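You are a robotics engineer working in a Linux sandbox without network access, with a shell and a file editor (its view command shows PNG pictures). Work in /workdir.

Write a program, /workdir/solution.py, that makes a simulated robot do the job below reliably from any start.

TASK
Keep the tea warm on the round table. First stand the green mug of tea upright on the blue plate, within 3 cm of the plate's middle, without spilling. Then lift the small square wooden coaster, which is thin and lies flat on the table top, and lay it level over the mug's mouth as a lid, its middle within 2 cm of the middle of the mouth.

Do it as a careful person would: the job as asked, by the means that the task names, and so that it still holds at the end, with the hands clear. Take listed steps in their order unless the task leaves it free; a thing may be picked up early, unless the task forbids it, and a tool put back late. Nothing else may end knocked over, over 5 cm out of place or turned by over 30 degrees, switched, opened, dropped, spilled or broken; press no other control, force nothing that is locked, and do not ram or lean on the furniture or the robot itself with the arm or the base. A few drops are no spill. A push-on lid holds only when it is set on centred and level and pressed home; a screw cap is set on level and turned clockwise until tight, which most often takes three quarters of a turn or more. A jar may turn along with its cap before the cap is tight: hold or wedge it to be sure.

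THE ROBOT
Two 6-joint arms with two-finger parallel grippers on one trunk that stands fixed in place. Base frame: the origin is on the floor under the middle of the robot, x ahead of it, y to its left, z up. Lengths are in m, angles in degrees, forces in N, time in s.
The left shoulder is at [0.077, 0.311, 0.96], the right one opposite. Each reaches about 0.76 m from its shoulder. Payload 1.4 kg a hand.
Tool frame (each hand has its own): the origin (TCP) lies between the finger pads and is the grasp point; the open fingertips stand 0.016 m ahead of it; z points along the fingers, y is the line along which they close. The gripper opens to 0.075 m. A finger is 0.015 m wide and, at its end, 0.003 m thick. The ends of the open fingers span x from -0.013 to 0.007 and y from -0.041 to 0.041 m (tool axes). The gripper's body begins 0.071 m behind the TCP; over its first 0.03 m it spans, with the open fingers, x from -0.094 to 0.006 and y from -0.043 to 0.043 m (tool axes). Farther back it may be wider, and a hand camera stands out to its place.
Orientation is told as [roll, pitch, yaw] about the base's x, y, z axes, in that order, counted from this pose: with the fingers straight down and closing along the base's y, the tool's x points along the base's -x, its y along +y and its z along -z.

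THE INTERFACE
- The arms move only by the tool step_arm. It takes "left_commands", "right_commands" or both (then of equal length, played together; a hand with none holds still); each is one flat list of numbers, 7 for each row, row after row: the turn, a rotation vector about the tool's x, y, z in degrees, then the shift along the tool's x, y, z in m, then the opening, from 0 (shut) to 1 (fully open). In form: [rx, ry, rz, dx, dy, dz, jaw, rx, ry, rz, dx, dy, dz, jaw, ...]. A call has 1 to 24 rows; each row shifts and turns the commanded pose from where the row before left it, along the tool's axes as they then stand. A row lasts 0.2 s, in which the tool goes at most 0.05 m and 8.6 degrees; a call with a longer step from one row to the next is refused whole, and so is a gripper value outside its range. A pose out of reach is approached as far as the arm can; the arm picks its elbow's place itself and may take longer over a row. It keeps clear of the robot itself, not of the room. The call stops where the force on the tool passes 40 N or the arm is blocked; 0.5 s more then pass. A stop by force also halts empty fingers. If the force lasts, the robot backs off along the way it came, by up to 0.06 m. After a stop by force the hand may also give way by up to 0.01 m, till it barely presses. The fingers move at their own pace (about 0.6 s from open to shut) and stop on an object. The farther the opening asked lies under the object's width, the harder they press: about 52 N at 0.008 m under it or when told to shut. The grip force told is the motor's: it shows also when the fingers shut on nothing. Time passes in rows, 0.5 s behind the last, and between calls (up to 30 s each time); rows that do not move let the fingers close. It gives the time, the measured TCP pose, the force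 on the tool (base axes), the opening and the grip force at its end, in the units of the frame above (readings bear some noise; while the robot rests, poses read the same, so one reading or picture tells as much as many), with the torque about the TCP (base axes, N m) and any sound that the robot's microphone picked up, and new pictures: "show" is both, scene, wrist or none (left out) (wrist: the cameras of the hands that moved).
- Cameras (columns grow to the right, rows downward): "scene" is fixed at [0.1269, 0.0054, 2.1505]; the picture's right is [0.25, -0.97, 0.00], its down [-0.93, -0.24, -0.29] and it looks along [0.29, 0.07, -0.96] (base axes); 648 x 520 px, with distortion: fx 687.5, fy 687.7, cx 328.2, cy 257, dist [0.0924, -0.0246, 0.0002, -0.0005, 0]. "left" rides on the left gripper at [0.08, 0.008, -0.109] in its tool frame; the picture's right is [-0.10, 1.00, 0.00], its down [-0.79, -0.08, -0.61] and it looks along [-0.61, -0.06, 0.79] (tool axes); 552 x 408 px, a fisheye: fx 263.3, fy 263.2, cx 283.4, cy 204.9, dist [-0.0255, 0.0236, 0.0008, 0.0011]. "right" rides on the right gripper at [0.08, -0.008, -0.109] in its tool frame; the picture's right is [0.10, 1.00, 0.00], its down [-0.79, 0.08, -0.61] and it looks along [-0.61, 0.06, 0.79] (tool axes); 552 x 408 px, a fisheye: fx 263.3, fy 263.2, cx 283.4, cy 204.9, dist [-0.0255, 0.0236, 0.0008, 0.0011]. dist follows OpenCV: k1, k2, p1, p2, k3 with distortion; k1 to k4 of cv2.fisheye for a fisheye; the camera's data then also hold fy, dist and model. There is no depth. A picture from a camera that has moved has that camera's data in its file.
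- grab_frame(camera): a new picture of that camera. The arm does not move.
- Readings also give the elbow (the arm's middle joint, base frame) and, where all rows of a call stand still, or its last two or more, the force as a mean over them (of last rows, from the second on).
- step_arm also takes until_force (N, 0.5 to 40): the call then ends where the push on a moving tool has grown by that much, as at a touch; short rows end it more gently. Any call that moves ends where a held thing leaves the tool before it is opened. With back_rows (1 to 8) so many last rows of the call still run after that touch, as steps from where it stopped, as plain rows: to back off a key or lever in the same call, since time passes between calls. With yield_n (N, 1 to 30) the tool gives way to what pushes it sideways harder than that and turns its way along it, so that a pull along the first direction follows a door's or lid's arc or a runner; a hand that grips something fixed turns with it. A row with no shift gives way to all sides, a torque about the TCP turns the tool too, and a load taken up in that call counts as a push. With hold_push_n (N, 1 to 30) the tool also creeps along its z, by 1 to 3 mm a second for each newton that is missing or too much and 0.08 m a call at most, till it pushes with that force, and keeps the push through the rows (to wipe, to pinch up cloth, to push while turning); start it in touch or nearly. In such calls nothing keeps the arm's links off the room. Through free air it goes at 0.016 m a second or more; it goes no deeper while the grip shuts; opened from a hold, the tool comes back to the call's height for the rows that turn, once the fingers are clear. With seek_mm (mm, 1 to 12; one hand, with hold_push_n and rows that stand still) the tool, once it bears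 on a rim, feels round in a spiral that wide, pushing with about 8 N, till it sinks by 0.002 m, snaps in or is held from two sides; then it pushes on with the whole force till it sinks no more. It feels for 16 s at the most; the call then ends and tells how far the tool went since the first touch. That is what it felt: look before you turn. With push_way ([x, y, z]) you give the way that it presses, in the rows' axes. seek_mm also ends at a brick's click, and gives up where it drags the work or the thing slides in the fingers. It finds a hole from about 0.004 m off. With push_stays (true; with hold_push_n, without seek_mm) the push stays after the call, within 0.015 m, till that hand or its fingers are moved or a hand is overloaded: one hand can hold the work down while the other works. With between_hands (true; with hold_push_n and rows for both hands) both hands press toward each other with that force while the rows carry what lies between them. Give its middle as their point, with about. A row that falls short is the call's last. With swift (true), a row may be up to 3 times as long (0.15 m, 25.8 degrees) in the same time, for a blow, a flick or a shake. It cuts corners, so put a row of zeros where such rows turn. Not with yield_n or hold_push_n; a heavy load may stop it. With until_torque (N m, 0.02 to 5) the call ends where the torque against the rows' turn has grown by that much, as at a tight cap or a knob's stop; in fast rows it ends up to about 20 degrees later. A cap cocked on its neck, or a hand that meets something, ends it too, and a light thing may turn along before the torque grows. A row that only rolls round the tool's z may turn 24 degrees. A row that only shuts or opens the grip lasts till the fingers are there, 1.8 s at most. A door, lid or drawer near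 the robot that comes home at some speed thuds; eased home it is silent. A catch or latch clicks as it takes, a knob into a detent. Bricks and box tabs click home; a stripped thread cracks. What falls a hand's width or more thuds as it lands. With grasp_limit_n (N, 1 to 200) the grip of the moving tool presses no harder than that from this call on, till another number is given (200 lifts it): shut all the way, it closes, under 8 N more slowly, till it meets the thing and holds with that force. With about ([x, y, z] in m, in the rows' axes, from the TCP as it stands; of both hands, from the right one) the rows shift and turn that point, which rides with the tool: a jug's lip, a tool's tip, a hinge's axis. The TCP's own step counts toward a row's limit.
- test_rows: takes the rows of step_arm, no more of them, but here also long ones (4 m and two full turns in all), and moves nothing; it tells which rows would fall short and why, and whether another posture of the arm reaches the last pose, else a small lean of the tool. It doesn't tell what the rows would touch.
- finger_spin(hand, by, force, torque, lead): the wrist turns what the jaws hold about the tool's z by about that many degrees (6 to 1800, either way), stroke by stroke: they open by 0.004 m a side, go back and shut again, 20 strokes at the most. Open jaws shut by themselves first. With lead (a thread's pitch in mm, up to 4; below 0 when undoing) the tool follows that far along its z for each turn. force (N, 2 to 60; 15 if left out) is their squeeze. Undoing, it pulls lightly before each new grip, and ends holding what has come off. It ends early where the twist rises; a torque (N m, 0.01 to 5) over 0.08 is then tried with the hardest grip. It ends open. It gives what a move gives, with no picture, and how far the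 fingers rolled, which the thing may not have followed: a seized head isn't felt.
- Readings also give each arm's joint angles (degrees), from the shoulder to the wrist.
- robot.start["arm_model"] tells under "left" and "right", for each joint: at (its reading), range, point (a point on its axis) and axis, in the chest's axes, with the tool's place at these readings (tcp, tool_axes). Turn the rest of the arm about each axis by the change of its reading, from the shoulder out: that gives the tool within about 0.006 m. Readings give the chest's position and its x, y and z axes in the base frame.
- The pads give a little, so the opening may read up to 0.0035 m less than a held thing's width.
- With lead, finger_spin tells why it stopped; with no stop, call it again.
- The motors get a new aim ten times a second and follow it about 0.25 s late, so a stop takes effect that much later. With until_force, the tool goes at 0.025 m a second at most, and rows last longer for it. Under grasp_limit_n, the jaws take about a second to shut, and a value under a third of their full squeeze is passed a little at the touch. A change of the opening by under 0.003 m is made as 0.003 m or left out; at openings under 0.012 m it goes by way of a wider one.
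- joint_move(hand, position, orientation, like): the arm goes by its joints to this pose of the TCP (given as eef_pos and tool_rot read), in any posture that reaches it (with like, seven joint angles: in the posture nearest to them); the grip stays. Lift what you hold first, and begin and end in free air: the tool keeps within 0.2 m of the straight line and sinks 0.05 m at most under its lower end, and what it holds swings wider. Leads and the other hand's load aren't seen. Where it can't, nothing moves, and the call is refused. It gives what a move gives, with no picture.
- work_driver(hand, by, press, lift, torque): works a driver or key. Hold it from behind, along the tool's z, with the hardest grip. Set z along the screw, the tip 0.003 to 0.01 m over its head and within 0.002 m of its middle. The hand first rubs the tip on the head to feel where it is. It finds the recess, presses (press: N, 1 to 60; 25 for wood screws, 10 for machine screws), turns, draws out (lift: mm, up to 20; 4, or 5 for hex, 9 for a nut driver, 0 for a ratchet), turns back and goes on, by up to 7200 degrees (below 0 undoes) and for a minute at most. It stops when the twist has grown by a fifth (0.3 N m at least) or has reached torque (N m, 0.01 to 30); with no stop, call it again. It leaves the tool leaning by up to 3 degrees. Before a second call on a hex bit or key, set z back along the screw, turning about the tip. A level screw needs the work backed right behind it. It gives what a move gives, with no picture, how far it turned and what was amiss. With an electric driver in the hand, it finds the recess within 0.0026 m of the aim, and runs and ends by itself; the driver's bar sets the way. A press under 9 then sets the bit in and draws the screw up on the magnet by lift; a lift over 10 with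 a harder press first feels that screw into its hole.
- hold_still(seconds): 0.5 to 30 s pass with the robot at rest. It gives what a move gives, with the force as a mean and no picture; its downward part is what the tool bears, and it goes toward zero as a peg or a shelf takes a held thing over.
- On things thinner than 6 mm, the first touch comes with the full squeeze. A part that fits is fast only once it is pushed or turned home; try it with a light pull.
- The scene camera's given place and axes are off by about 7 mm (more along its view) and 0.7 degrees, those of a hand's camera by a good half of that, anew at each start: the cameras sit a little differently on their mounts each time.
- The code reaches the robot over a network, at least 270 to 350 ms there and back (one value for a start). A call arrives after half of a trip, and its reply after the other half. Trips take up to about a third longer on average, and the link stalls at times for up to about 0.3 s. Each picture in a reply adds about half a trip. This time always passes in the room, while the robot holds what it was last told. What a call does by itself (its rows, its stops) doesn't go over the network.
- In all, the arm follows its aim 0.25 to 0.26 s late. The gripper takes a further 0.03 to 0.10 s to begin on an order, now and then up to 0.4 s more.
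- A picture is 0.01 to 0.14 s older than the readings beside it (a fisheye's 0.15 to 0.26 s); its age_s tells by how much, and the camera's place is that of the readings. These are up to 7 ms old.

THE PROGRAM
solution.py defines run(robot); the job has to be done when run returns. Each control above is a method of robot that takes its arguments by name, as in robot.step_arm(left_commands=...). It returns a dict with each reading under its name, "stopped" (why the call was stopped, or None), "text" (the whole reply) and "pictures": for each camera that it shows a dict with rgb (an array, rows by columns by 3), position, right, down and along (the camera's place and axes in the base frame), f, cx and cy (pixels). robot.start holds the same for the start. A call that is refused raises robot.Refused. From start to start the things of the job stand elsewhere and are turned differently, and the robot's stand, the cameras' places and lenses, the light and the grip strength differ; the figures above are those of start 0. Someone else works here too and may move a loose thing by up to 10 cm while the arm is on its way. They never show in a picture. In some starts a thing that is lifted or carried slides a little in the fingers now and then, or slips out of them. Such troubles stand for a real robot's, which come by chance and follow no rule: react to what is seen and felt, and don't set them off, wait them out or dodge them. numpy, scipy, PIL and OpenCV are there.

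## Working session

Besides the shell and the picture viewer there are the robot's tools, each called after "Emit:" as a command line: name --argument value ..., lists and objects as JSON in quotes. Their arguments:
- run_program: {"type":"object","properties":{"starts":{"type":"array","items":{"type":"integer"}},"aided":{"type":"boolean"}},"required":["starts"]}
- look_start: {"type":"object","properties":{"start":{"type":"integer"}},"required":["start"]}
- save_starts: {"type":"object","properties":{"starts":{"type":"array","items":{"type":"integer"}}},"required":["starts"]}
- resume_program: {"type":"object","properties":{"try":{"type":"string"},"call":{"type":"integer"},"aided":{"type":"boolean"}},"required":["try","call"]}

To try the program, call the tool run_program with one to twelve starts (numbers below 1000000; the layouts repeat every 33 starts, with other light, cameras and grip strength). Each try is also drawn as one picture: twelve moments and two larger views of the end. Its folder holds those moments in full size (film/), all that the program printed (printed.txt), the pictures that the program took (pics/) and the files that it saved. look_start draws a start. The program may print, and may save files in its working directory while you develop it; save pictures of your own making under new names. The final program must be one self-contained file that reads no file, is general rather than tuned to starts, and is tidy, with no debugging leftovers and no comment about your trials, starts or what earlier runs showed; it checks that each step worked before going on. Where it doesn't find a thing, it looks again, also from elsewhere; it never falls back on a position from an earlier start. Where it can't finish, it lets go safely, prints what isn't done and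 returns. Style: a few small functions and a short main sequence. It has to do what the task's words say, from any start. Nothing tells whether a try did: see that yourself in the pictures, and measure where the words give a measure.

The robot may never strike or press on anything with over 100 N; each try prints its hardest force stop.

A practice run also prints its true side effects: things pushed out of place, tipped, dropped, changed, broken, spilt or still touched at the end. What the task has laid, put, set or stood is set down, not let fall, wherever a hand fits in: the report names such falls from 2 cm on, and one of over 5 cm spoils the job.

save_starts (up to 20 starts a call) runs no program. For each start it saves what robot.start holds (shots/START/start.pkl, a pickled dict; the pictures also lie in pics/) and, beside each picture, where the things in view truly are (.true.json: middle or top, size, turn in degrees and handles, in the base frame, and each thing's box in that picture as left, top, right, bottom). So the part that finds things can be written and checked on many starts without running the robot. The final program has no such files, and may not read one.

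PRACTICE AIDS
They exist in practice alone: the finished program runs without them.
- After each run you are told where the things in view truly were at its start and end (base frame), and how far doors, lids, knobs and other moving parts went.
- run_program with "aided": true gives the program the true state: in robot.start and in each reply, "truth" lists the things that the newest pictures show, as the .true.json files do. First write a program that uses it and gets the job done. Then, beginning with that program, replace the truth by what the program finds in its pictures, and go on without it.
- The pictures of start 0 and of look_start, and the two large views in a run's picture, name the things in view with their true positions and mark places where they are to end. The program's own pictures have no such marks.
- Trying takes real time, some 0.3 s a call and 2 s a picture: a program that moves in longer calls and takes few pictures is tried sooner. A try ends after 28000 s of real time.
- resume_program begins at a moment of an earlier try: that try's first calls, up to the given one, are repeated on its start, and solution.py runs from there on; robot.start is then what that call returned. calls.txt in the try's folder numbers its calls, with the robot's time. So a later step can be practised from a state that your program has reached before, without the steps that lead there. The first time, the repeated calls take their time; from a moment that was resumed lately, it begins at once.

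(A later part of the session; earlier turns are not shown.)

```bash
cd /workdir; sed -n 420,800p solution.py
```

```text
        return vector(azimuth, shoulder, forearm - shoulder, np.pi / 2 + dip - forearm, yaw, roll), upper + fore - chord

    def ease(self, poses):
        """How far these poses are from the arm's limits: 1 is ample, 0 is at a limit."""
        slack, poses = self.joints(self.as_read(poses))[1], poses + -self.error.p * [1, 1, 0]
        q, wrist = self.joints(poses)[0], poses.place(-WRIST_TO_TCP)
        off_trunk = np.maximum(wrist[..., 0] - 0.24, abs(wrist[..., 1]) - 0.32)
        off_limits = np.minimum(q - WRIST_SPARE - LOW, HIGH - q).min(-1)
        return np.min([slack / 0.015, off_trunk / 0.025, off_limits / (10 * DEG)], axis=0)

    def wanted(self, goal):
        return self.joints(self.as_read(goal))[0]

    def bracing(self, q):
        """What the soft joints have to be aimed beyond q to bear the load, or to press if it is below 0."""
        point = self.grip.p if self.held else FINGER_END
        heights = self.forward(q + 1e-4 * np.vstack([np.zeros(6), np.eye(6)])).place(point)[:, 2]
        return self.load * (heights[1:] - heights[0]) / 1e-4 / STIFFNESS

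    def play(self, aims=(), pace=0.03, rest=0, show='none'):
        """Go through these joint angles, at most pace far in a row, then stand still for some rows."""
        rows = []
        for aim in np.clip(np.reshape(aims, (-1, 6)), LOW + 2 * DEG, HIGH - 2 * DEG):
            count = 1
            while True:
                path = self.forward(np.linspace(self.aim, aim, count + 1))
                steps = path[:-1].inverse() @ path[1:]
                turns = rotvec(steps.R) / DEG
                excess = np.linalg.norm([steps.p, turns / 200], axis=-1).max() / pace
                if excess <= 1:
                    break
                count = int(count * excess) + 1
            rows += np.hstack([turns, steps.p]).tolist()
            self.aim = aim
        rows = [row + [self.opening / FULL_OPENING] for row in rows + [[0.0] * 6] * rest]
        for first in range(0, len(rows), 24):
            self.reply = self.robot.step_arm(**{self.side + '_commands': sum(rows[first:first + 24], [])}, show=show)
            halt = self.reply['stopped'] or 'out of reach' in self.reply['text'] and 'a pose is out of reach'
            if halt:
                self.aim_anew()
            if self.held and self.gap < 0.001:
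                lost, self.held, self.load = self.held, None, 0.0
                raise Setback(f'the {lost} has left the fingers')
            if halt:
                raise Setback(halt)

    def aim_anew(self):
        """After a halt the commanded pose is not known: set it to the pose that is read."""
        self.aim, self.goal, self.trim = self.joints(self.reading)[0], self.pose, np.zeros(6)
        place, turned, like = (self.reply[self.side + key] for key in ('_eef_pos', '_tool_rot', '_joint angles'))
        with suppress(self.robot.Refused):
            self.reply = self.robot.joint_move(hand=self.side, position=place, orientation=turned, like=like)

    def drive(self, goals, pace, learn=True):
        """Go through poses, aiming the soft joints beyond them by what friction and load will take.

        In free air the hand can learn what the joints still fall short by, and make up for it in the next move.
        """
        wanted = self.wanted(goals)
        sense = np.clip(np.diff(wanted, axis=0, prepend=self.joints(self.reading)[0][None]) / (0.3 * DEG), -1, 1)
        self.goal = goals[-1]
        self.play(wanted + sense * FRICTION - DROOP + self.trim + [self.bracing(q) for q in wanted], pace)
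        if learn:
            self.trim = np.clip(self.trim + 0.4 * (wanted[-1] - self.joints(self.reading)[0]), -3 * DEG, 3 * DEG)

    def move(self, goal, pace=0.03, learn=True):
        """Go straight to a pose."""
        step = self.goal.inverse() @ goal
        parts = np.linspace(0, 1, int(np.linalg.norm(step.p) / 0.03) + 2)[1:]
        self.drive(self.goal @ Pose(np.outer(parts, step.p), turn(rotvec(step.R), parts)), pace, learn)

    def bear(self, load):
        """Take up or give off a load where the hand is."""
        self.load = load
        self.move(self.goal, 0.01, learn=False)

    def relax(self):
        """Take the strain out of the joints, so that the hand doesn't spring away when it comes free."""
        self.load, self.trim, self.goal = 0.0, np.zeros(6), self.pose
        self.play([self.joints(self.reading)[0]], 0.01)

    def open(self, opening):
        self.opening = opening
        self.play(rest=4)

    def picture(self):
        self.play(rest=2, show='wrist')
        return View(self.reply['pictures'][self.side])

    def view(self):
        """A picture placed where the hand is thought to be, the gripper left out."""
        view = self.picture()
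        view.pose = self.pose @ self.mount
        housing = np.array([[x, y, z] for x in (-0.094, 0.008) for y in (-0.046, 0.046) for z in (-0.13, -0.062)])
        for corners in (housing, finger(1, self.gap), finger(-1, self.gap)):
            view.clear *= 1 - view.cover(self.pose.place(corners))
        return view

    def seen_at(self, camera):
        true, reading = camera @ self.mount.inverse(), self.reading
        self.error = Pose(true.p - reading.p, true.R @ reading.R.T)


# ---------------------------------------------------------------- the things on the table

NEAR, FAR = (14, 9, 6, 4, 3, 3), (40, 28, 18, 12, 8, 5, 3, 3)


def shows(support, share=0.4):
    agreeing, in_view = support
    return agreeing > max(8, share * in_view)


def belies(support):
    agreeing, in_view = support
    return in_view > 12 and agreeing < 0.3 * in_view


def refit(view, name, guess, spread):
    """The best fit of one thing near a guess, and its support."""
    fits = [fit(view, {name: guess}, {name: spread}, reaches) for reaches in (NEAR, FAR)]
    poses, support = max(fits, key=lambda result: result[1][name])
    return poses[name], support[name]


class Scene:
    """Where the things stand. The fixed camera sets the frame; the hands are placed in it by their cameras."""

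    def __init__(self, robot):
        self.robot, self.hands = robot, [Hand(robot, side) for side in ('left', 'right')]
        self.things, self.camera, self.lidded = {}, None, False

    def __getitem__(self, name):
        return self.things[name]

    @property
    def carrier(self):
        return next((hand for hand in self.hands if hand.held), None)

    @property
    def held(self):
        return self.carrier and self.carrier.held

    @property
    def plated(self):
        """Whether the mug stands in the plate's middle; until the lid is on, with some leeway to spare."""
        leeway = 0.027 if self.lidded else 0.015
        return 'mug' in self.things and self.held != 'mug' and span(self['mug'].p - self['plate'].p) < leeway

    def inset(self, points):
        """How far inside the table's edge."""
        return TABLE_RADIUS - span(points - self['table'].p)

    def view(self):
        view = View(self.robot.grab_frame(camera='scene')['pictures']['scene'])
        view.pose = self.camera or view.pose
        return view

    def find_table(self, view):
        guess = search(view, 'table', TABLE_TOP, lambda places: places[..., 0] > TABLE_RADIUS + 0.15)
        poses, support = fit(view, {'table': guess}, {'camera': doubt(up=0.01), 'table': doubt(0.02)}, (12, 8, 5, 3))
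        if not shows(support['table']):
            raise Setback("the table isn't found")
        self.things['table'] = poses['table']
        self.camera = view.pose = poses['camera']

    def find(self, view, name, near=None):
        """Look for a thing all over the table, or about a place and at its height; True if it is found."""
        def allowed(places):
            if near is not None:
                return span(places - near) < 0.04
            return (self.inset(places) > 0) & (self.inset(places) < TABLE_RADIUS - TRAY_RADIUS)

        guess = search(view, name, TABLE_TOP if near is None else near[2], allowed)
        if name == 'mug' and span(guess.p - self['plate'].p) < PLATE_RADIUS:
            guess += Z * PLATE_FLOOR
        poses, support = fit(view, {name: guess}, {name: doubt(0.01, twist=5 * (name == 'coaster'))}, (6, 4, 3, 3))
        found = shows(support[name], 0.55 if name == 'coaster' else 0.4)
        if found:
            self.things[name] = with_handle(view, poses[name]) if name == 'mug' else poses[name]
        return found

    def survey(self):
        """Find all that is not in a hand: with the fixed camera, or else with the hands' cameras.

        An arm that holds something may hide the rest, which is then checked as the hand goes on.
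        """
        view = self.view()
        if 'table' not in self.things:
            self.find_table(view)
        mouth_hidden = 'mug' in self.things and not self.held and not self.find(view, 'mug')
        self.lidded = mouth_hidden and self.find(view, 'coaster', self['mug'].p + Z * MUG_HEIGHT)
        for name in ('plate',) if self.lidded else ('plate', 'mug', 'coaster'):
            if name == self.held or self.find(view, name):
                continue
            others = (self.look(hand, 'table') for hand in self.hands if not hand.held)
            if not any(self.find(other, name) for other in others) and not self.held:
                raise Setback(f"the {name} isn't found")
        if self.lidded:
            self.look(min(self.hands, key=lambda hand: span(hand.pose.p - self['mug'].p)), 'plate', loose='mug')

    def look(self, hand, anchor, loose=None):
        """Find where the hand truly is, counted from the anchor thing; the loose thing is placed anew."""
        view = hand.view()
        if hand.held:
            self.things[hand.held] = hand.pose @ hand.grip
        doubts = {name: doubt(0.003, twist=2 * (name == 'coaster')) for name in self.things if name != hand.held}
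        doubts[anchor][:2] = 0
        if loose:
            doubts[loose] = doubt(0.015, twist=8 * (loose == 'coaster'))
        target, screen, clear = loose or anchor, hand.held or self.lidded and 'coaster', view.clear
        if screen and screen != target:
            view.clear = clear * (1 - view.cover(self[screen].place(np.vstack(body(screen)))))
        fits = [fit(view, self.things, {**doubts, 'camera': doubt(0.005, 0.005, 1, 1) * wide}, reaches, hand.pose.p)
                for wide, reaches in ((1, NEAR), (3, FAR))]
        poses, support = max(fits, key=lambda result: sum(np.sqrt(agreeing) for agreeing, _ in result[1].values()))
        around = sum(agreeing for name, (agreeing, _) in support.items() if name != target or name == 'table')
        as_expected = shows(support[target], 0.7) and span(poses['camera'].p - view.pose.p) < 0.01
        if around < 15 and not as_expected or target != 'table' and belies(support[target]):
            raise Setback(f"the {hand.side} hand doesn't see the {target} where it was")
        hand.seen_at(poses['camera'])
        view.pose, view.clear = poses['camera'], clear
        if loose:
            self.things[loose] = poses[loose]
        if hand.held:
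            self.things[hand.held] = self.held_mug(hand, view) if hand.held == 'mug' else self.held_coaster(hand)
            hand.grip = hand.pose.inverse() @ self[hand.held]
        return view

    def find_lean(self, hand):
        """A mug that has slipped may lean on the plate's rim: try some slants under its mouth."""
        view, mug = self.look(hand, 'table'), self['mug']
        mouth = mug.place(Z * MUG_HEIGHT)
        slants = turn(np.cross(Z, level(bearing(mouth - self['plate'].p))), np.array([-12, 0, 12, 24]) * DEG)
        guesses = Pose(mouth + Z * 0.004, slants @ mug.R) @ Pose(-Z * MUG_HEIGHT)
        fits = [refit(view, 'mug', guess, doubt(0.005, 0.005, 5)) for guess in guesses]
        mug, support = max(fits, key=lambda result: result[1])
        if shows(support) and span(mug.R[:, 2]) > 4 * DEG:
            self.things['mug'] = mug

    def held_mug(self, hand, view):
        """Where the mug hangs now. If it fits far better so, it has swung about the finger pads."""
        hung = hand.pose @ Pose(np.zeros(3), turn(Y, np.array([0, -15, 15]) * DEG)) @ hand.grip
        fits = [refit(view, 'mug', guess, doubt(0.005, 0.005, 4)) for guess in hung]
        mug, support = fits[np.argmax([agreeing for _, (agreeing, _) in fits] * np.array([1.25, 1, 1]))]
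        return mug if shows(support) else hung[0]

    def held_coaster(self, hand):
        """Where the coaster is now, by the fixed camera: the hand's own has it edge-on."""
        view, self.things['coaster'] = self.view(), hand.pose @ hand.grip
        coaster, support = refit(view, 'coaster', self['coaster'], doubt(0.01, twist=8))
        if shows(support):
            return coaster
        self.find(view, 'coaster', self['coaster'].p)
        return self['coaster']

    def room(self, points, ignore=()):
        """How far these points are from the nearest obstacle, each taken as an upright cylinder."""
        ignore = {*ignore, self.held, 'handle' if self.held == 'mug' else None}
        posts = {'table': ('table', Z * 0, TABLE_RADIUS),
                 'tray': ('table', Z * TRAY_HEIGHT, TRAY_RADIUS),
                 'plate': ('plate', Z * PLATE_RIM, PLATE_RADIUS),
                 'mug': ('mug', Z * MUG_HEIGHT, MUG_RADIUS),
                 'handle': ('mug', vector(0.06, 0, 0.077), 0.016),
                 'coaster': ('coaster', Z * COASTER_THICK, COASTER_HALF * np.sqrt(2))}
        tops = [(self[name].place(top), radius)
                for post, (name, top, radius) in posts.items() if name in self.things and post not in ignore]
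        gaps = [np.maximum(span(points - top) - radius, points[..., 2] - top[2]) for top, radius in tops]
        return np.min([0.55 - abs(points[..., 1]), *gaps], axis=0)

    def comfort(self, hand, poses, opening=GRIP_OPENING, ignore=()):
        """How well these tool poses suit the arm's joints and the room about the hand: 1 is ample, 0 is none."""
        middles, radii, gaps = hull(opening)
        room = self.room(poses.each().place(middles), ('coaster', *ignore))
        ease = hand.ease(poses)
        return np.minimum(ease, ((room - radii) / gaps).min(-1) + 0.05 * ease)


# ---------------------------------------------------------------- planning

HEADINGS = np.arange(-180, 180, 5) * DEG
WALL_DIPS, PRESS_DIPS = np.arange(24, 59, 2) * DEG, np.arange(42, 71, 2) * DEG
PINCH_DIPS, LID_DIPS = np.arange(0, 17, 4) * DEG, np.arange(0, 7, 2) * DEG
FIRMNESS = (WALL_DIPS[:, None, None] - 15 * DEG) / (25 * DEG)
PAD, PAD_FROM_MIDDLE = np.array([-0.0015, 0, 0.009]), 0.053
CLEARANCE, ROOM_TO_SLIDE, BESIDE_PLATE = 0.012, 0.006, PLATE_RADIUS + 2 * MUG_RADIUS


def wall_grips():
    """The mug in tool axes, for each dip, when its left or right wall is pinched well above the tea."""
    dip = WALL_DIPS[:, None]
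    slant = FINGER_WIDTH * np.sin(dip)
    depth = np.minimum(0.033, (0.042 - slant) * np.tan(dip))
    end = vector((depth / np.tan(dip) - slant) / 2, [0.035, -0.035], MUG_HEIGHT - depth)
    return (Pose(end, attitude(0, dip)) @ Pose(-FINGER_END)).inverse()


def corner_grip(heading, roll):
    """The coaster in tool axes when level fingers pinch its corner; heading 0 runs along its diagonal."""
    pad = vector(1, 1, 0) * PAD_FROM_MIDDLE / np.sqrt(2) + Z * COASTER_THICK / 2
    return (Pose(pad, attitude(225 * DEG + heading, 0, roll)) @ Pose(-PAD)).inverse()


def over(place, grip, slant=np.eye(3)):
    """Tool poses, one for each heading, that have the gripped thing at this place: upright, or at this slant."""
    return Pose(place, slant @ turn(Z, HEADINGS)) @ grip.inverse().each()


def wrist_yaw(hand, poses):
    return abs(hand.joints(poses)[0][..., 4])


def mug_comfort(scene, hand, poses, ignore=('mug', 'handle')):
    return np.minimum(scene.comfort(hand, poses, ignore=ignore), hand.ease(poses + Z * 0.025))


def plate_middle(scene):
    return scene['plate'].p + Z * PLATE_FLOOR


def delivery(scene, hand):
    """How well the hand could stand the mug on the plate with each grip; steeper fingers hold it more firmly."""
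    comfort = mug_comfort(scene, hand, over(plate_middle(scene), wall_grips()))
    return np.minimum(comfort.max(-1, keepdims=True), FIRMNESS)


def demand(scene):
    """How well one grip has to suit both the mug and the plate. Else the mug is brought nearer first."""
    near = span(scene['mug'].p - scene['plate'].p) < BESIDE_PLATE + 0.04
    return min(0.3 if near else 0.8, max(delivery(scene, hand).max() for hand in scene.hands) - 0.2)


def plan_mug(scene, hands):
    """The hand and its pose to take the mug."""
    mug = scene['mug']
    poses = over(mug.p, wall_grips(), mug.R)
    dry = (poses.place(FINGER_END) - mug.place(Z * TEA_LEVEL))[..., 2] / 0.005
    take = np.minimum([mug_comfort(scene, hand, poses, ['mug']) for hand in hands], np.minimum(dry, FIRMNESS))
    both = np.minimum(take, [delivery(scene, hand) for hand in hands])
    scores = both if both.max() > demand(scene) else take
    turned = np.array([wrist_yaw(hand, poses) for hand in hands])
    side, *choice = peak(np.minimum(scores, 1.5) + 0.3 * WALL_DIPS[:, None, None] - 0.5 * turned)
    if scores[(side, *choice)] < 0:
        raise Setback('the mug or the plate is out of reach')
    return hands[side], poses[tuple(choice)]


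def plan_handover(scene, hand):
    """A free place near the plate from which the mug can be brought on."""
    ring = scene['plate'].p + np.vstack([circle(BESIDE_PLATE + more, 24) for more in (0, 0.03)])
    free = ((scene.inset(ring) > 0.065) & (span(ring - scene['table'].p) > TRAY_RADIUS + 0.09)
            & (span(ring - scene['coaster'].p) > 0.14))
    if not free.any():
        raise Setback('there is no free place for the mug')
    both = hand, max(scene.hands, key=lambda other: delivery(scene, other).max())
    comfort = np.min([mug_comfort(scene, h, over(ring[free, None], hand.grip)).max(-1) for h in both], axis=0)
    return ring[free][np.argmax(np.minimum(comfort, 1.5) - 2 * span(ring[free] - scene['mug'].p))]


def plan_mug_place(scene, hand):
    """Where the held mug goes: on the plate, unless another grip or hand would reach that far better."""
    poses = over(plate_middle(scene), hand.grip)
    if mug_comfort(scene, hand, poses).max() < demand(scene) - 0.5:
        poses = over(plan_handover(scene, hand), hand.grip)
    comfort = np.minimum(mug_comfort(scene, hand, poses), 1.5)
    return poses[np.argmax(comfort - 0.6 * wrist_yaw(hand, poses))] @ hand.grip


def plan_carry(scene, start, goal):
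    """The legs of the mug's way: up, on to the plate's side, and over its rim. All are low, so a fall is short."""
    way, twist = start.p - goal.p, bearing(goal.R.T @ start.R[:, 0])
    length = max(span(way), 0.015)
    left = np.r_[1, np.arange(0, length - 0.005, 0.02)[::-1] / length]
    places = goal.p + np.outer(left, way)
    apart = span(places - scene['plate'].p)
    rim = PLATE_RIM + ROOM_TO_SLIDE
    under = np.interp(apart, (0, 0.06, BESIDE_PLATE - 0.02, BESIDE_PLATE - 0.005), (PLATE_FLOOR, rim, rim, 0))
    places[:, 2] = TABLE_TOP + under + CLEARANCE
    poses = Pose(places, np.array([start.R, *goal.R @ turn(Z, left[1:] * twist)]))
    rise = np.argmax(under > 0)
    return [poses[leg] for leg in np.split(np.arange(len(left)), [1, rise] if rise > 2 else [1])]
```

```bash
cd /workdir; sed -n 800,1160p solution.py; md5sum solution.py; cp solution.py old/final_a.py
```

```text
    return [poses[leg] for leg in np.split(np.arange(len(left)), [1, rise] if rise > 2 else [1])]


def lid_grip(grip):
    """The point of the held coaster that goes over the mug's axis: a little aside, to let the lower finger in."""
    tip = grip.inverse().place(finger(1, 0)[[0, 2]])
    nearest = tip[span(tip).argmin()]
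    aside = np.clip(MUG_RADIUS + 0.009 - span(nearest), 0, 0.009)
    return grip @ Pose(-aside * level(bearing(nearest)))


def dipped(poses, point, dips):
    """Level tool poses with the fingers tipped down about this point of the tool, once for each dip."""
    pivots = poses.place(point)
    return Pose(pivots, turn(np.cross(Z, poses.R[..., 2]), dips)) @ (poses + -pivots)


def lid_poses(scene, hand, grip):
    """Tool poses that have the held coaster on the mug's rim, and how well they suit."""
    poses = dipped(over(scene['mug'].p + Z * MUG_HEIGHT, lid_grip(grip)), PAD + Z * 0.09, LID_DIPS)
    comfort = np.minimum(scene.comfort(hand, poses), hand.ease(poses + (Z * 0.04 - poses.R[..., 2] * 0.03)))
    return poses, np.minimum(comfort, 1.2) + 0.02 * comfort - 5 * LID_DIPS[:, None]


def pinch_poses(scene, hand, grip, coasters):
    """Tool poses that pinch the corners of these coaster poses, and how well they suit."""
    corners = coasters.each() @ Pose(np.zeros(3), turn(Z, np.arange(4) * 90 * DEG))
    poses = dipped(corners @ grip.inverse(), PAD, PINCH_DIPS)
    back = poses + -0.045 * poses.R[..., 2]
    comfort = np.min([scene.comfort(hand, poses), hand.ease(back), hand.ease(back + Z * 0.08)], axis=0)
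    return poses, np.minimum(comfort, 1.5) - abs(PINCH_DIPS - 8 * DEG)[:, None, None]


def pinch_ways(scene):
    """All ways to hold the coaster by a corner, with how well each could lay it on the mug."""
    grips = [corner_grip(heading * DEG, roll * DEG) for heading in np.arange(-75, 76, 7.5) for roll in (90, -90)]
    ways = [(hand, grip, lid_poses(scene, hand, grip)[1].max()) for hand in scene.hands for grip in grips]
    return [way for way in ways if way[2] > 0]


def plan_pinch(scene):
    """The hand, its pose and its grip to pinch the coaster as it lies, or None if it has to be slid first."""
    best = 0.5, None
    for hand, grip, lay in pinch_ways(scene):
        poses, comfort = pinch_poses(scene, hand, grip, scene['coaster'][None])
        score = min(comfort.max(), lay + 0.3) + 0.1 * (comfort.max() + lay)
        if score > best[0]:
            dip, _, corner = peak(comfort)
            best = score, (hand, poses[dip, 0, corner], poses[0, 0, corner].inverse() @ scene['coaster'])
    return best[1]


def plan_edge(scene):
    """The place on the table's edge to slide the coaster to."""
    coaster, plate = scene['coaster'], scene['plate'].p
    outward = level(np.arange(130, 231, 2) * DEG)
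    corner = abs(outward @ coaster.R).sum(-1) / np.sqrt(2)
    inset = np.clip(PAD_FROM_MIDDLE * corner - 0.023, 0.015, 0.026)
    places = scene['table'].p + outward * (TABLE_RADIUS - inset)[:, None]
    pinches = [np.minimum(pinch_poses(scene, hand, grip, Pose(places, coaster.R))[1].max((0, 2)), lay + 0.3)
               for hand, grip, lay in pinch_ways(scene)]
    passing = span(np.linspace(coaster.p, places, 12)[2:] - plate).min(0) - min(0.135, span(coaster.p - plate) - 0.01)
    clear = np.minimum(passing / 0.02, (span(places - plate) - 0.16) / 0.015)
    scores = np.minimum(np.max([0 * clear, *pinches], axis=0), clear.clip(max=1.3))
    best = np.argmax(scores - 2 * span(places - coaster.p))
    if scores[best] < 0.3:
        raise Setback("no place on the table's edge suits the coaster")
    return places[best]


def plan_press(scene, hands, edge):
    """The hand and its first pose to slide the coaster with a fingertip, and the place to slide it to.

    Only a steep finger takes the coaster along, so one that lies far off is first drawn nearer by a corner.
    """
    coaster = scene['coaster'].p
    way, inward = level(bearing(edge - coaster)), level(bearing(scene['table'].p - edge))
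    corner = max(0.75 * body('coaster')[0] @ scene['coaster'].R.T, key=way.dot)
    goals, offsets = np.array([edge, coaster + 0.06 * way]), np.array([0.008 * inward, corner])
    ends = np.array([coaster + offsets, goals + offsets]) + Z * COASTER_THICK
    poses = Pose(ends[:, :, None, None], attitude(HEADINGS, PRESS_DIPS[:, None])) @ Pose(-FINGER_END)
    comfort = np.array([scene.comfort(hand, poses + Z * 0.01, 0).min(0) for hand in hands])
    scores = np.minimum(comfort, ramp(PRESS_DIPS[:, None], 35 * DEG, 60 * DEG))
    scores[:, 1] -= 0.2 if span(edge - coaster) > 0.12 else np.inf
    turned = np.array([wrist_yaw(hand, poses).max(0) for hand in hands])
    side, stage, *choice = peak(scores - 0.3 * turned - 0.1 * PRESS_DIPS[:, None])
    if comfort[(side, stage, *choice)] < 0.1:
        raise Setback('the coaster is out of reach')
    return hands[side], poses[(0, stage, *choice)], goals[stage]


# ---------------------------------------------------------------- the steps

LOOKOUTS = ((0.33, 0.43, 1.03, 20, 58), (0.38, 0.37, 1.08, 35, 55), (0.30, 0.47, 0.99, 35, 55))
PRESS = 5.0


def station(hand, x, y, z, heading, dip):
    """A pose on the hand's own side, the fingers turned inward and down by so many degrees."""
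    return Pose(vector(x, y * hand.outward, z), attitude(-heading * hand.outward * DEG, dip * DEG))


def aback(pose, up=Z):
    """The way to withdraw from a pose: half upward, half back along the fingers."""
    return up - pose.R[:, 2]


def travel(scene, hand, goal):
    """Swing to a pose, as high over the things as they call for."""
    middles, radii, _ = hull(hand.opening)
    if hand.held:
        corners = hand.grip.place(body(hand.held)[0])
        middles, radii = np.vstack([middles, corners]), np.r_[radii, np.zeros(len(corners))]
    swing = hand.true(hand.forward(np.linspace(hand.wanted(hand.pose), hand.wanted(goal), 5)))
    for height in np.arange(TABLE_TOP, TABLE_TOP + 0.26, 0.02):
        stops = swing + np.outer(np.maximum(height - swing.p[:, 2], 0), Z)
        q = np.clip(hand.wanted(stops), LOW, HIGH)
        path = hand.true(hand.forward(np.linspace(q[:-1], q[1:], 10)))
        if (scene.room(path.each().place(middles)) - radii).min() > 0.04:
            break
    hand.trim, hand.load = np.zeros(6), hand.weight
    hand.drive(Pose(np.array([*stops.p, goal.p]), np.array([*stops.R, goal.R])), 0.04, learn=False)


def calibrate(scene, hand):
    """Find how the camera sits on the hand, from the open fingers seen against the table."""
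    travel(scene, hand, station(hand, 0.46, 0.22, 1.0, 15, 76))
    view = hand.picture()
    view.pose = hand.mount
    doubts = {'fingers': doubt(), 'camera': doubt(0.004, 0.004, 0.25, 0.25)}
    poses, support = fit(view, {'fingers': Pose(np.zeros(3))}, doubts, NEAR)
    if shows(support['fingers']):
        hand.mount = poses['camera']


def approach(scene, hand, goal, anchor, tolerance, pace=0.02):
    """Bring the hand, or what it holds, toward a pose and tell the miss; with an anchor, look after each move."""
    for moves_left in range(5, -1, -1):
        rest = goal.inverse() @ (hand.pose @ hand.grip if hand.held else hand.pose)
        miss = max(np.linalg.norm(rest.p), 0.1 * np.linalg.norm(rotvec(rest.R)))
        if miss < tolerance or not moves_left:
            return miss
        hand.move(goal @ hand.grip.inverse() if hand.held else goal, pace)
        if anchor:
            scene.look(hand, anchor)


def steer(scene, hand, goal, anchor, tolerance, pace=0.02):
    """Approach a pose that has to be reached."""
    miss = approach(scene, hand, goal, anchor, tolerance, pace)
    if miss > 2 * tolerance:
        raise Setback(f'the {hand.side} hand stays {miss * 1000:.0f} mm off its goal')


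def pinch(hand, name, grip, thickest):
    """Shut the fingers, make sure that the thing is between them, and take its weight."""
    hand.open(0)
    if not 0.001 < hand.gap < thickest:
        raise Setback(f'the fingers have missed the {name}')
    hand.relax()
    hand.held, hand.grip, hand.taken_at, hand.taken_gap = name, grip, hand.reading, hand.gap
    hand.bear(hand.weight)


def lower(hand, drop):
    """Go down gently until the held thing rests."""
    hand.move(hand.pose + -Z * (drop + (0 if hand.load else 0.004)), 0.006, learn=False)
    if hand.load:
        hand.bear(0.0)
    hand.way_out = 0.035 * aback(hand.pose) if hand.held == 'mug' else -0.06 * hand.pose.R[:, 2]


def let_go(hand):
    """Open the fingers, unless they are shut on nothing, and leave by the way out."""
    way_out, hand.way_out, hand.held = hand.way_out, None, None
    hand.relax()
    if hand.gap > 0.001:
        hand.open(GRIP_OPENING)
    hand.move(hand.goal + way_out, 0.015, learn=False)


def set_down(scene, hand, height, anchor):
    """Lower the held thing till it is seen to rest at this height or sinks no more, and let go."""
    def air():
        thing = scene[hand.held]
        return thing.p[2] - height - (MUG_FOOT * span(thing.R[:, 2]) if hand.held == 'mug' else 0)

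    for _ in range(3):
        drop = air()
        lower(hand, drop)
        scene.look(hand, anchor)
        if not 0.005 < air() < drop - 0.002:
            break
    let_go(hand)


def put_back(scene):
    """Return the held thing to where it was taken."""
    hand = scene.carrier
    place = hand.true(hand.taken_at)
    travel(scene, hand, place + 0.035 * aback(place))
    hand.move(place + Z * 0.012, 0.01)
    lower(hand, hand.pose.p[2] - place.p[2])
    let_go(hand)


def take_mug(scene):
    """Go over the mug, plan again with what the hand sees from there, and pinch the mug's wall."""
    hand, grasp = plan_mug(scene, scene.hands)
    hand.opening = GRIP_OPENING
    travel(scene, hand, grasp + 0.06 * aback(grasp))
    if span(scene['mug'].p - scene['plate'].p) < BESIDE_PLATE:
        scene.find_lean(hand)
    scene.look(hand, 'mug')
    hand, grasp = plan_mug(scene, [hand])
    way_up = aback(grasp, scene['mug'].R[:, 2])
    travel(scene, hand, grasp + 0.045 * way_up)
    scene.look(hand, 'mug')
    hand.way_out = 0.035 * way_up
    steer(scene, hand, grasp + 0.028 * way_up, 'mug', 0.007)
    steer(scene, hand, grasp, 'mug', 0.004)
    pinch(hand, 'mug', grasp.inverse() @ scene['mug'], 0.02)
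    return hand


def move_mug(scene):
    """Carry the mug, with halts to check on it. If it slides or strays, set it down to be taken anew."""
    hand = scene.carrier or take_mug(scene)
    hand.load = hand.weight
    for leg in plan_carry(scene, hand.pose @ hand.grip, plan_mug_place(scene, hand)):
        if hand.firm:
            hand.drive(leg @ hand.grip.inverse(), 0.023)
        scene.look(hand, 'plate')
        if not hand.firm or approach(scene, hand, leg[-1], 'plate', 0.006) > 0.015:
            break
    on_plate = span(scene['mug'].p - scene['plate'].p) < PLATE_RADIUS
    set_down(scene, hand, TABLE_TOP + PLATE_FLOOR * on_plate, 'plate')


def draw(scene, hand, goal):
    """Draw the pressed coaster to the goal in ever shorter strokes; the fingertip must stay over the table."""
    for _ in range(12):
        tip, rest = hand.pose.place(FINGER_END), goal - scene['coaster'].p
        if span(rest) < 0.012 and abs(scene.inset(scene['coaster'].p) - scene.inset(goal)) < 0.003:
            return
        stroke = rest * min(0.8, 0.06 / span(rest))
        if abs(scene['coaster'].inverse().place(tip)).max() > COASTER_HALF or scene.inset(tip + stroke) < 0.01:
            raise Setback("the coaster doesn't follow the finger")
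        hand.move(hand.goal + stroke, 0.012, learn=False)
        scene.things['coaster'] += (hand.pose.place(FINGER_END) - tip) * [1, 1, 0]
        scene.look(hand, 'table', loose='coaster')


def slide_coaster(scene):
    """Press on the coaster with a fingertip and draw it toward the table's edge, and part way over it."""
    edge = plan_edge(scene)
    hand, touch, goal = plan_press(scene, scene.hands, edge)
    hand.opening = 0
    travel(scene, hand, touch + 0.055 * aback(touch))
    scene.look(hand, 'coaster')
    hand, touch, goal = plan_press(scene, [hand], edge)
    hand.way_out = 0.035 * aback(touch)
    steer(scene, hand, touch + 0.014 * aback(touch), 'coaster', 0.006)
    hand.move(touch, 0.01, learn=False)
    hand.bear(-PRESS)
    draw(scene, hand, goal)
    let_go(hand)


def take_coaster(scene):
    """Pinch the corner that overhangs, lift the coaster and bring it in over the table."""
    hand, grasp, grip = plan_pinch(scene)
    back = -0.04 * grasp.R[:, 2]
    hand.opening = GRIP_OPENING
    travel(scene, hand, grasp + back + Z * 0.1)
    scene.look(hand, 'coaster')
    hand.way_out = back
    steer(scene, hand, grasp + back + Z * 0.05, 'coaster', 0.006)
    steer(scene, hand, grasp + back + Z * 0.002, None, 0.005)
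    steer(scene, hand, grasp + Z * 0.002, None, 0.003, 0.01)
    pinch(hand, 'coaster', grip, 0.012)
    hand.move(hand.goal + Z * 0.035, 0.01)
    hand.move(hand.goal + (Z * 0.015 - back * [1, 1, 0]), 0.015)
    scene.look(hand, 'table')
    return hand


def lay_lid(scene):
    """Bring the coaster over the mug, centre it by what is seen from there, and lay it on the rim."""
    hand = scene.carrier or take_coaster(scene)
    poses, comfort = lid_poses(scene, hand, hand.grip)
    rest = poses[peak(comfort)]
    travel(scene, hand, rest + Z * 0.05)
    scene.look(hand, 'mug')
    goal = rest @ hand.grip + (scene['mug'].p - rest.place(lid_grip(hand.grip).p)) * [1, 1, 0]
    steer(scene, hand, goal + Z * 0.03, 'mug', 0.008)
    steer(scene, hand, goal + Z * CLEARANCE, 'mug', 0.004)
    set_down(scene, hand, goal.p[2], 'mug')


def withdraw(scene, setbacks=0):
    """Take empty hands out of the view. If that doesn't help, they go elsewhere and a full one goes back."""
    for hand in scene.hands:
        goal = station(hand, *LOOKOUTS[setbacks // 2 % len(LOOKOUTS)])
        if hand.held:
            goal = hand.true(hand.taken_at + 0.035 * aback(hand.taken_at)) if setbacks > 1 else hand.goal
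        elif hand.way_out is not None:
            let_go(hand)
        if np.linalg.norm(goal.p - hand.goal.p) > 0.001:
            travel(scene, hand, goal)


def next_step(scene):
    """What is to be done next, or None when the job is done."""
    if not scene.plated:
        if scene.lidded:
            raise Setback('the mug has its lid on but stands off the middle of the plate')
        return put_back if scene.held == 'coaster' else move_mug
    if scene.lidded and span(scene['coaster'].p - scene['mug'].p) < 0.017:
        return None
    if scene.held or plan_pinch(scene):
        return lay_lid
    if scene.lidded:
        raise Setback("the lid lies off the middle and can't be taken again")
    return slide_coaster


def give_up(scene):
    """Put down what is held, take the hands clear and tell what is missing."""
    if scene.held:
        with suppress(Setback, scene.robot.Refused):
            put_back(scene)
    with suppress(Setback, scene.robot.Refused):
        withdraw(scene)
    print('Not done:', 'the lid on the mug.' if scene.plated else 'the mug on the plate, and the lid on the mug.')


def run(robot):
    scene, setbacks = Scene(robot), 0
    for hand in scene.hands:
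        with suppress(Setback, robot.Refused):
            calibrate(scene, hand)
    for _ in range(24):
        if setbacks > 6:
            break
        try:
            withdraw(scene, setbacks)
            scene.survey()
            step = put_back if scene.held and setbacks > 2 else next_step(scene)
            if step is None:
                print('Done: the mug stands on the plate with the coaster on it as a lid.')
                return
            step(scene)
            setbacks = 0
        except (Setback, robot.Refused) as trouble:
            setbacks += 1
            print('Setback:', trouble)
    give_up(scene)
82fb778ba2542354bb95c32e812a340f  solution.py
```

Emit:
run_program --starts '[200,203,206,209,212,215,216,218,221,224,227,230]'

```text
start 200: the program ran to its end; ended at 156 s after 86 calls; force stops 0; side effects: none; picture: runs/032_start200/film.png
truly, at the start (base frame, m): green mug middle [0.625, 0.204, 0.826], turned -90.0 degrees; waffle plate top [0.577, -0.009, 0.786], turned 129.0 degrees; wooden coaster middle [0.627, -0.217, 0.783], turned 97.0 degrees; side plate middle [0.577, -0.009, 0.79], turned 129.0 degrees
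truly, at the end (base frame, m): green mug middle [0.581, -0.027, 0.832], turned -105.0 degrees; waffle plate top [0.577, -0.009, 0.786], turned 129.0 degrees; wooden coaster middle [0.576, -0.009, 0.881], turned 34.0 degrees
truly, parts that move: bamboo turntable turns from 0 (shut) to 360 (open) degrees: 0 at the start, 0 to 0 on the way, 0 at the end
Done: the mug stands on the plate with the coaster on it as a lid.

start 203: the program ran to its end; ended at 159 s after 86 calls; force stops 0; side effects: none; picture: runs/032_start203/film.png
truly, at the start (base frame, m): green mug middle [0.67, 0.139, 0.826], turned -90.0 degrees; waffle plate top [0.538, -0.058, 0.786], turned -3.0 degrees; wooden coaster middle [0.637, -0.294, 0.783], turned -28.0 degrees; side plate middle [0.538, -0.058, 0.79], turned -3.0 degrees
truly, at the end (base frame, m): green mug middle [0.54, -0.076, 0.832], turned -109.0 degrees; waffle plate top [0.538, -0.058, 0.786], turned -3.0 degrees; wooden coaster middle [0.538, -0.055, 0.881], turned -89.0 degrees
truly, parts that move: bamboo turntable turns from 0 (shut) to 360 (open) degrees: 0 at the start, 0 to 0 on the way, 0 at the end
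Done: the mug stands on the plate with the coaster on it as a lid.

start 206: the program ran to its end; ended at 143 s after 82 calls; force stops 0; side effects: none; picture: runs/032_start206/film.png
truly, at the start (base frame, m): green mug middle [0.565, 0.265, 0.826], turned -90.0 degrees; waffle plate top [0.526, 0.031, 0.786], turned -7.0 degrees; wooden coaster middle [0.553, -0.209, 0.783], turned 156.0 degrees; side plate middle [0.526, 0.031, 0.79], turned -7.0 degrees
truly, at the end (base frame, m): green mug middle [0.522, 0.012, 0.832], turned -117.0 degrees; waffle plate top [0.526, 0.031, 0.786], turned -7.0 degrees; wooden coaster middle [0.523, 0.032, 0.881], turned 89.0 degrees
truly, parts that move: bamboo turntable turns from 0 (shut) to 360 (open) degrees: 0 at the start, 0 to 0 on the way, 0 at the end
Done: the mug stands on the plate with the coaster on it as a lid.

start 209: the program ran to its end; ended at 229 s after 124 calls; force stops 0; side effects: none; picture: runs/032_start209/film.png
truly, at the start (base frame, m): green mug middle [0.662, 0.115, 0.826], turned -90.0 degrees; waffle plate top [0.557, -0.102, 0.786], turned -144.0 degrees; wooden coaster middle [0.661, -0.316, 0.783], turned -105.0 degrees; side plate middle [0.557, -0.102, 0.79], turned -144.0 degrees
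truly, at the end (base frame, m): green mug middle [0.555, -0.117, 0.832], turned -110.0 degrees; waffle plate top [0.557, -0.102, 0.786], turned -144.0 degrees; wooden coaster middle [0.556, -0.096, 0.881], turned 175.0 degrees
truly, parts that move: bamboo turntable turns from 0 (shut) to 360 (open) degrees: 0 at the start, 0 to 0 on the way, 0 at the end
Setback: the right hand doesn't see the coaster where it was
Done: the mug stands on the plate with the coaster on it as a lid.

start 212: the program ran to its end; ended at 159 s after 86 calls; force stops 0; side effects: none; picture: runs/032_start212/film.png
truly, at the start (base frame, m): green mug middle [0.63, 0.27, 0.826], turned -90.0 degrees; waffle plate top [0.654, 0.011, 0.786], turned -60.0 degrees; wooden coaster middle [0.64, -0.244, 0.783], turned 1.0 degrees; side plate middle [0.654, 0.011, 0.79], turned -60.0 degrees
truly, at the end (base frame, m): green mug middle [0.656, -0.006, 0.832], turned -97.0 degrees; waffle plate top [0.654, 0.011, 0.786], turned -60.0 degrees; wooden coaster middle [0.652, 0.015, 0.881], turned -61.0 degrees
truly, parts that move: bamboo turntable turns from 0 (shut) to 360 (open) degrees: 0 at the start, 0 to 0 on the way, 0 at the end
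Done: the mug stands on the plate with the coaster on it as a lid.

start 215: the program ran to its end; ended at 211 s after 118 calls; force stops 0; side effects: none; picture: runs/032_start215/film.png
truly, at the start (base frame, m): green mug middle [0.607, 0.138, 0.826], turned -90.0 degrees; waffle plate top [0.65, -0.07, 0.786], turned -90.0 degrees; wooden coaster middle [0.667, -0.251, 0.783], turned -146.0 degrees; side plate middle [0.65, -0.07, 0.79], turned -90.0 degrees
truly, at the end (base frame, m): green mug middle [0.649, -0.085, 0.832], turned -100.0 degrees; waffle plate top [0.65, -0.07, 0.786], turned -90.0 degrees; wooden coaster middle [0.65, -0.061, 0.881], turned 171.0 degrees
truly, parts that move: bamboo turntable turns from 0 (shut) to 360 (open) degrees: 0 at the start, 0 to 0 on the way, 0 at the end
Setback: the right hand doesn't see the coaster where it was
Done: the mug stands on the plate with the coaster on it as a lid.

start 216: the program ran to its end; ended at 152 s after 89 calls; force stops 0; side effects: none; picture: runs/032_start216/film.png
truly, at the start (base frame, m): green mug middle [0.562, 0.2, 0.826], turned -90.0 degrees; waffle plate top [0.491, -0.047, 0.786], turned 0.0 degrees; wooden coaster middle [0.562, -0.262, 0.783], turned 157.0 degrees; side plate middle [0.491, -0.047, 0.79], turned 0.0 degrees
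truly, at the end (base frame, m): green mug middle [0.489, -0.064, 0.832], turned -114.0 degrees; waffle plate top [0.491, -0.047, 0.786], turned 0.0 degrees; wooden coaster middle [0.493, -0.043, 0.881], turned 75.0 degrees
Done: the mug stands on the plate with the coaster on it as a lid.

start 218: the program ran to its end; ended at 158 s after 86 calls; force stops 0; side effects: none; picture: runs/032_start218/film.png
truly, at the start (base frame, m): green mug middle [0.471, 0.185, 0.826], turned -90.0 degrees; waffle plate top [0.591, -0.034, 0.786], turned 33.0 degrees; wooden coaster middle [0.597, -0.251, 0.783], turned -126.0 degrees; side plate middle [0.591, -0.034, 0.79], turned 33.0 degrees
truly, at the end (base frame, m): green mug middle [0.595, -0.054, 0.832], turned -96.0 degrees; waffle plate top [0.591, -0.034, 0.786], turned 33.0 degrees; wooden coaster middle [0.592, -0.029, 0.881], turned 171.0 degrees
truly, parts that move: bamboo turntable turns from 0 (shut) to 360 (open) degrees: 0 at the start, 0 to 0 on the way, 0 at the end
Done: the mug stands on the plate with the coaster on it as a lid.

start 221: the program ran to its end; ended at 191 s after 111 calls; force stops 0; side effects: spilled 14 ml or g; something was spilt; picture: runs/032_start221/film.png
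truly, at the start (base frame, m): green mug middle [0.637, 0.17, 0.826], turned -90.0 degrees; waffle plate top [0.672, -0.013, 0.786], turned 180.0 degrees; wooden coaster middle [0.549, -0.225, 0.783], turned 138.0 degrees
truly, at the end (base frame, m): green mug middle [0.672, -0.029, 0.832], turned -104.0 degrees; waffle plate top [0.672, -0.013, 0.786], turned 180.0 degrees; wooden coaster middle [0.672, -0.006, 0.881], turned 76.0 degrees
truly, parts that move: bamboo turntable turns from 0 (shut) to 360 (open) degrees: 0 at the start, 0 to 0 on the way, 0 at the end
Setback: the mug has left the fingers
Done: the mug stands on the plate with the coaster on it as a lid.

start 224: the program ran to its end; ended at 210 s after 116 calls; force stops 0; side effects: none; picture: runs/032_start224/film.png
truly, at the start (base frame, m): green mug middle [0.688, 0.223, 0.826], turned -90.0 degrees; waffle plate top [0.562, 0.018, 0.786], turned -92.0 degrees; wooden coaster middle [0.604, -0.246, 0.783], turned 122.0 degrees; side plate middle [0.562, 0.018, 0.79], turned -92.0 degrees
truly, at the end (base frame, m): green mug middle [0.556, 0.004, 0.832], turned -125.0 degrees; waffle plate top [0.562, 0.018, 0.786], turned -92.0 degrees; wooden coaster middle [0.567, 0.013, 0.881], turned 151.0 degrees
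truly, parts that move: bamboo turntable turns from 0 (shut) to 360 (open) degrees: 0 at the start, 0 to 0 on the way, 0 at the end
Setback: the right hand doesn't see the coaster where it was
Done: the mug stands on the plate with the coaster on it as a lid.

start 227: the program ran to its end; ended at 302 s after 171 calls; force stops 0; side effects: something was spilt; picture: runs/032_start227/film.png
truly, at the start (base frame, m): green mug middle [0.613, 0.167, 0.826], turned -90.0 degrees; waffle plate top [0.644, -0.11, 0.786], turned -71.0 degrees; wooden coaster middle [0.689, -0.34, 0.783], turned -1.0 degrees; side plate middle [0.644, -0.11, 0.79], turned -71.0 degrees
truly, at the end (base frame, m): green mug middle [0.64, -0.12, 0.832], turned -138.0 degrees; waffle plate top [0.643, -0.111, 0.786], turned -73.0 degrees; wooden coaster middle [0.652, -0.11, 0.881], turned 35.0 degrees
truly, parts that move: bamboo turntable turns from 0 (shut) to 360 (open) degrees: 0 at the start, 0 to 0 on the way, 0 at the end
Setback: the mug has left the fingers
Setback: the mug has left the fingers
Done: the mug stands on the plate with the coaster on it as a lid.

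start 230: the program ran to its end; ended at 171 s after 98 calls; force stops 0; side effects: none; picture: runs/032_start230/film.png
truly, at the start (base frame, m): green mug middle [0.548, 0.157, 0.826], turned -90.0 degrees; waffle plate top [0.545, -0.067, 0.786], turned 75.0 degrees; wooden coaster middle [0.571, -0.275, 0.783], turned 157.0 degrees; side plate middle [0.545, -0.067, 0.79], turned 75.0 degrees
truly, at the end (base frame, m): green mug middle [0.546, -0.084, 0.832], turned -106.0 degrees; waffle plate top [0.545, -0.067, 0.786], turned 75.0 degrees; wooden coaster middle [0.544, -0.063, 0.881], turned 85.0 degrees
truly, parts that move: bamboo turntable turns from 0 (shut) to 360 (open) degrees: 0 at the start, 0 to 0 on the way, 0 at the end
Setback: the right hand doesn't see the coaster where it was
Done: the mug stands on the plate with the coaster on it as a lid.
```

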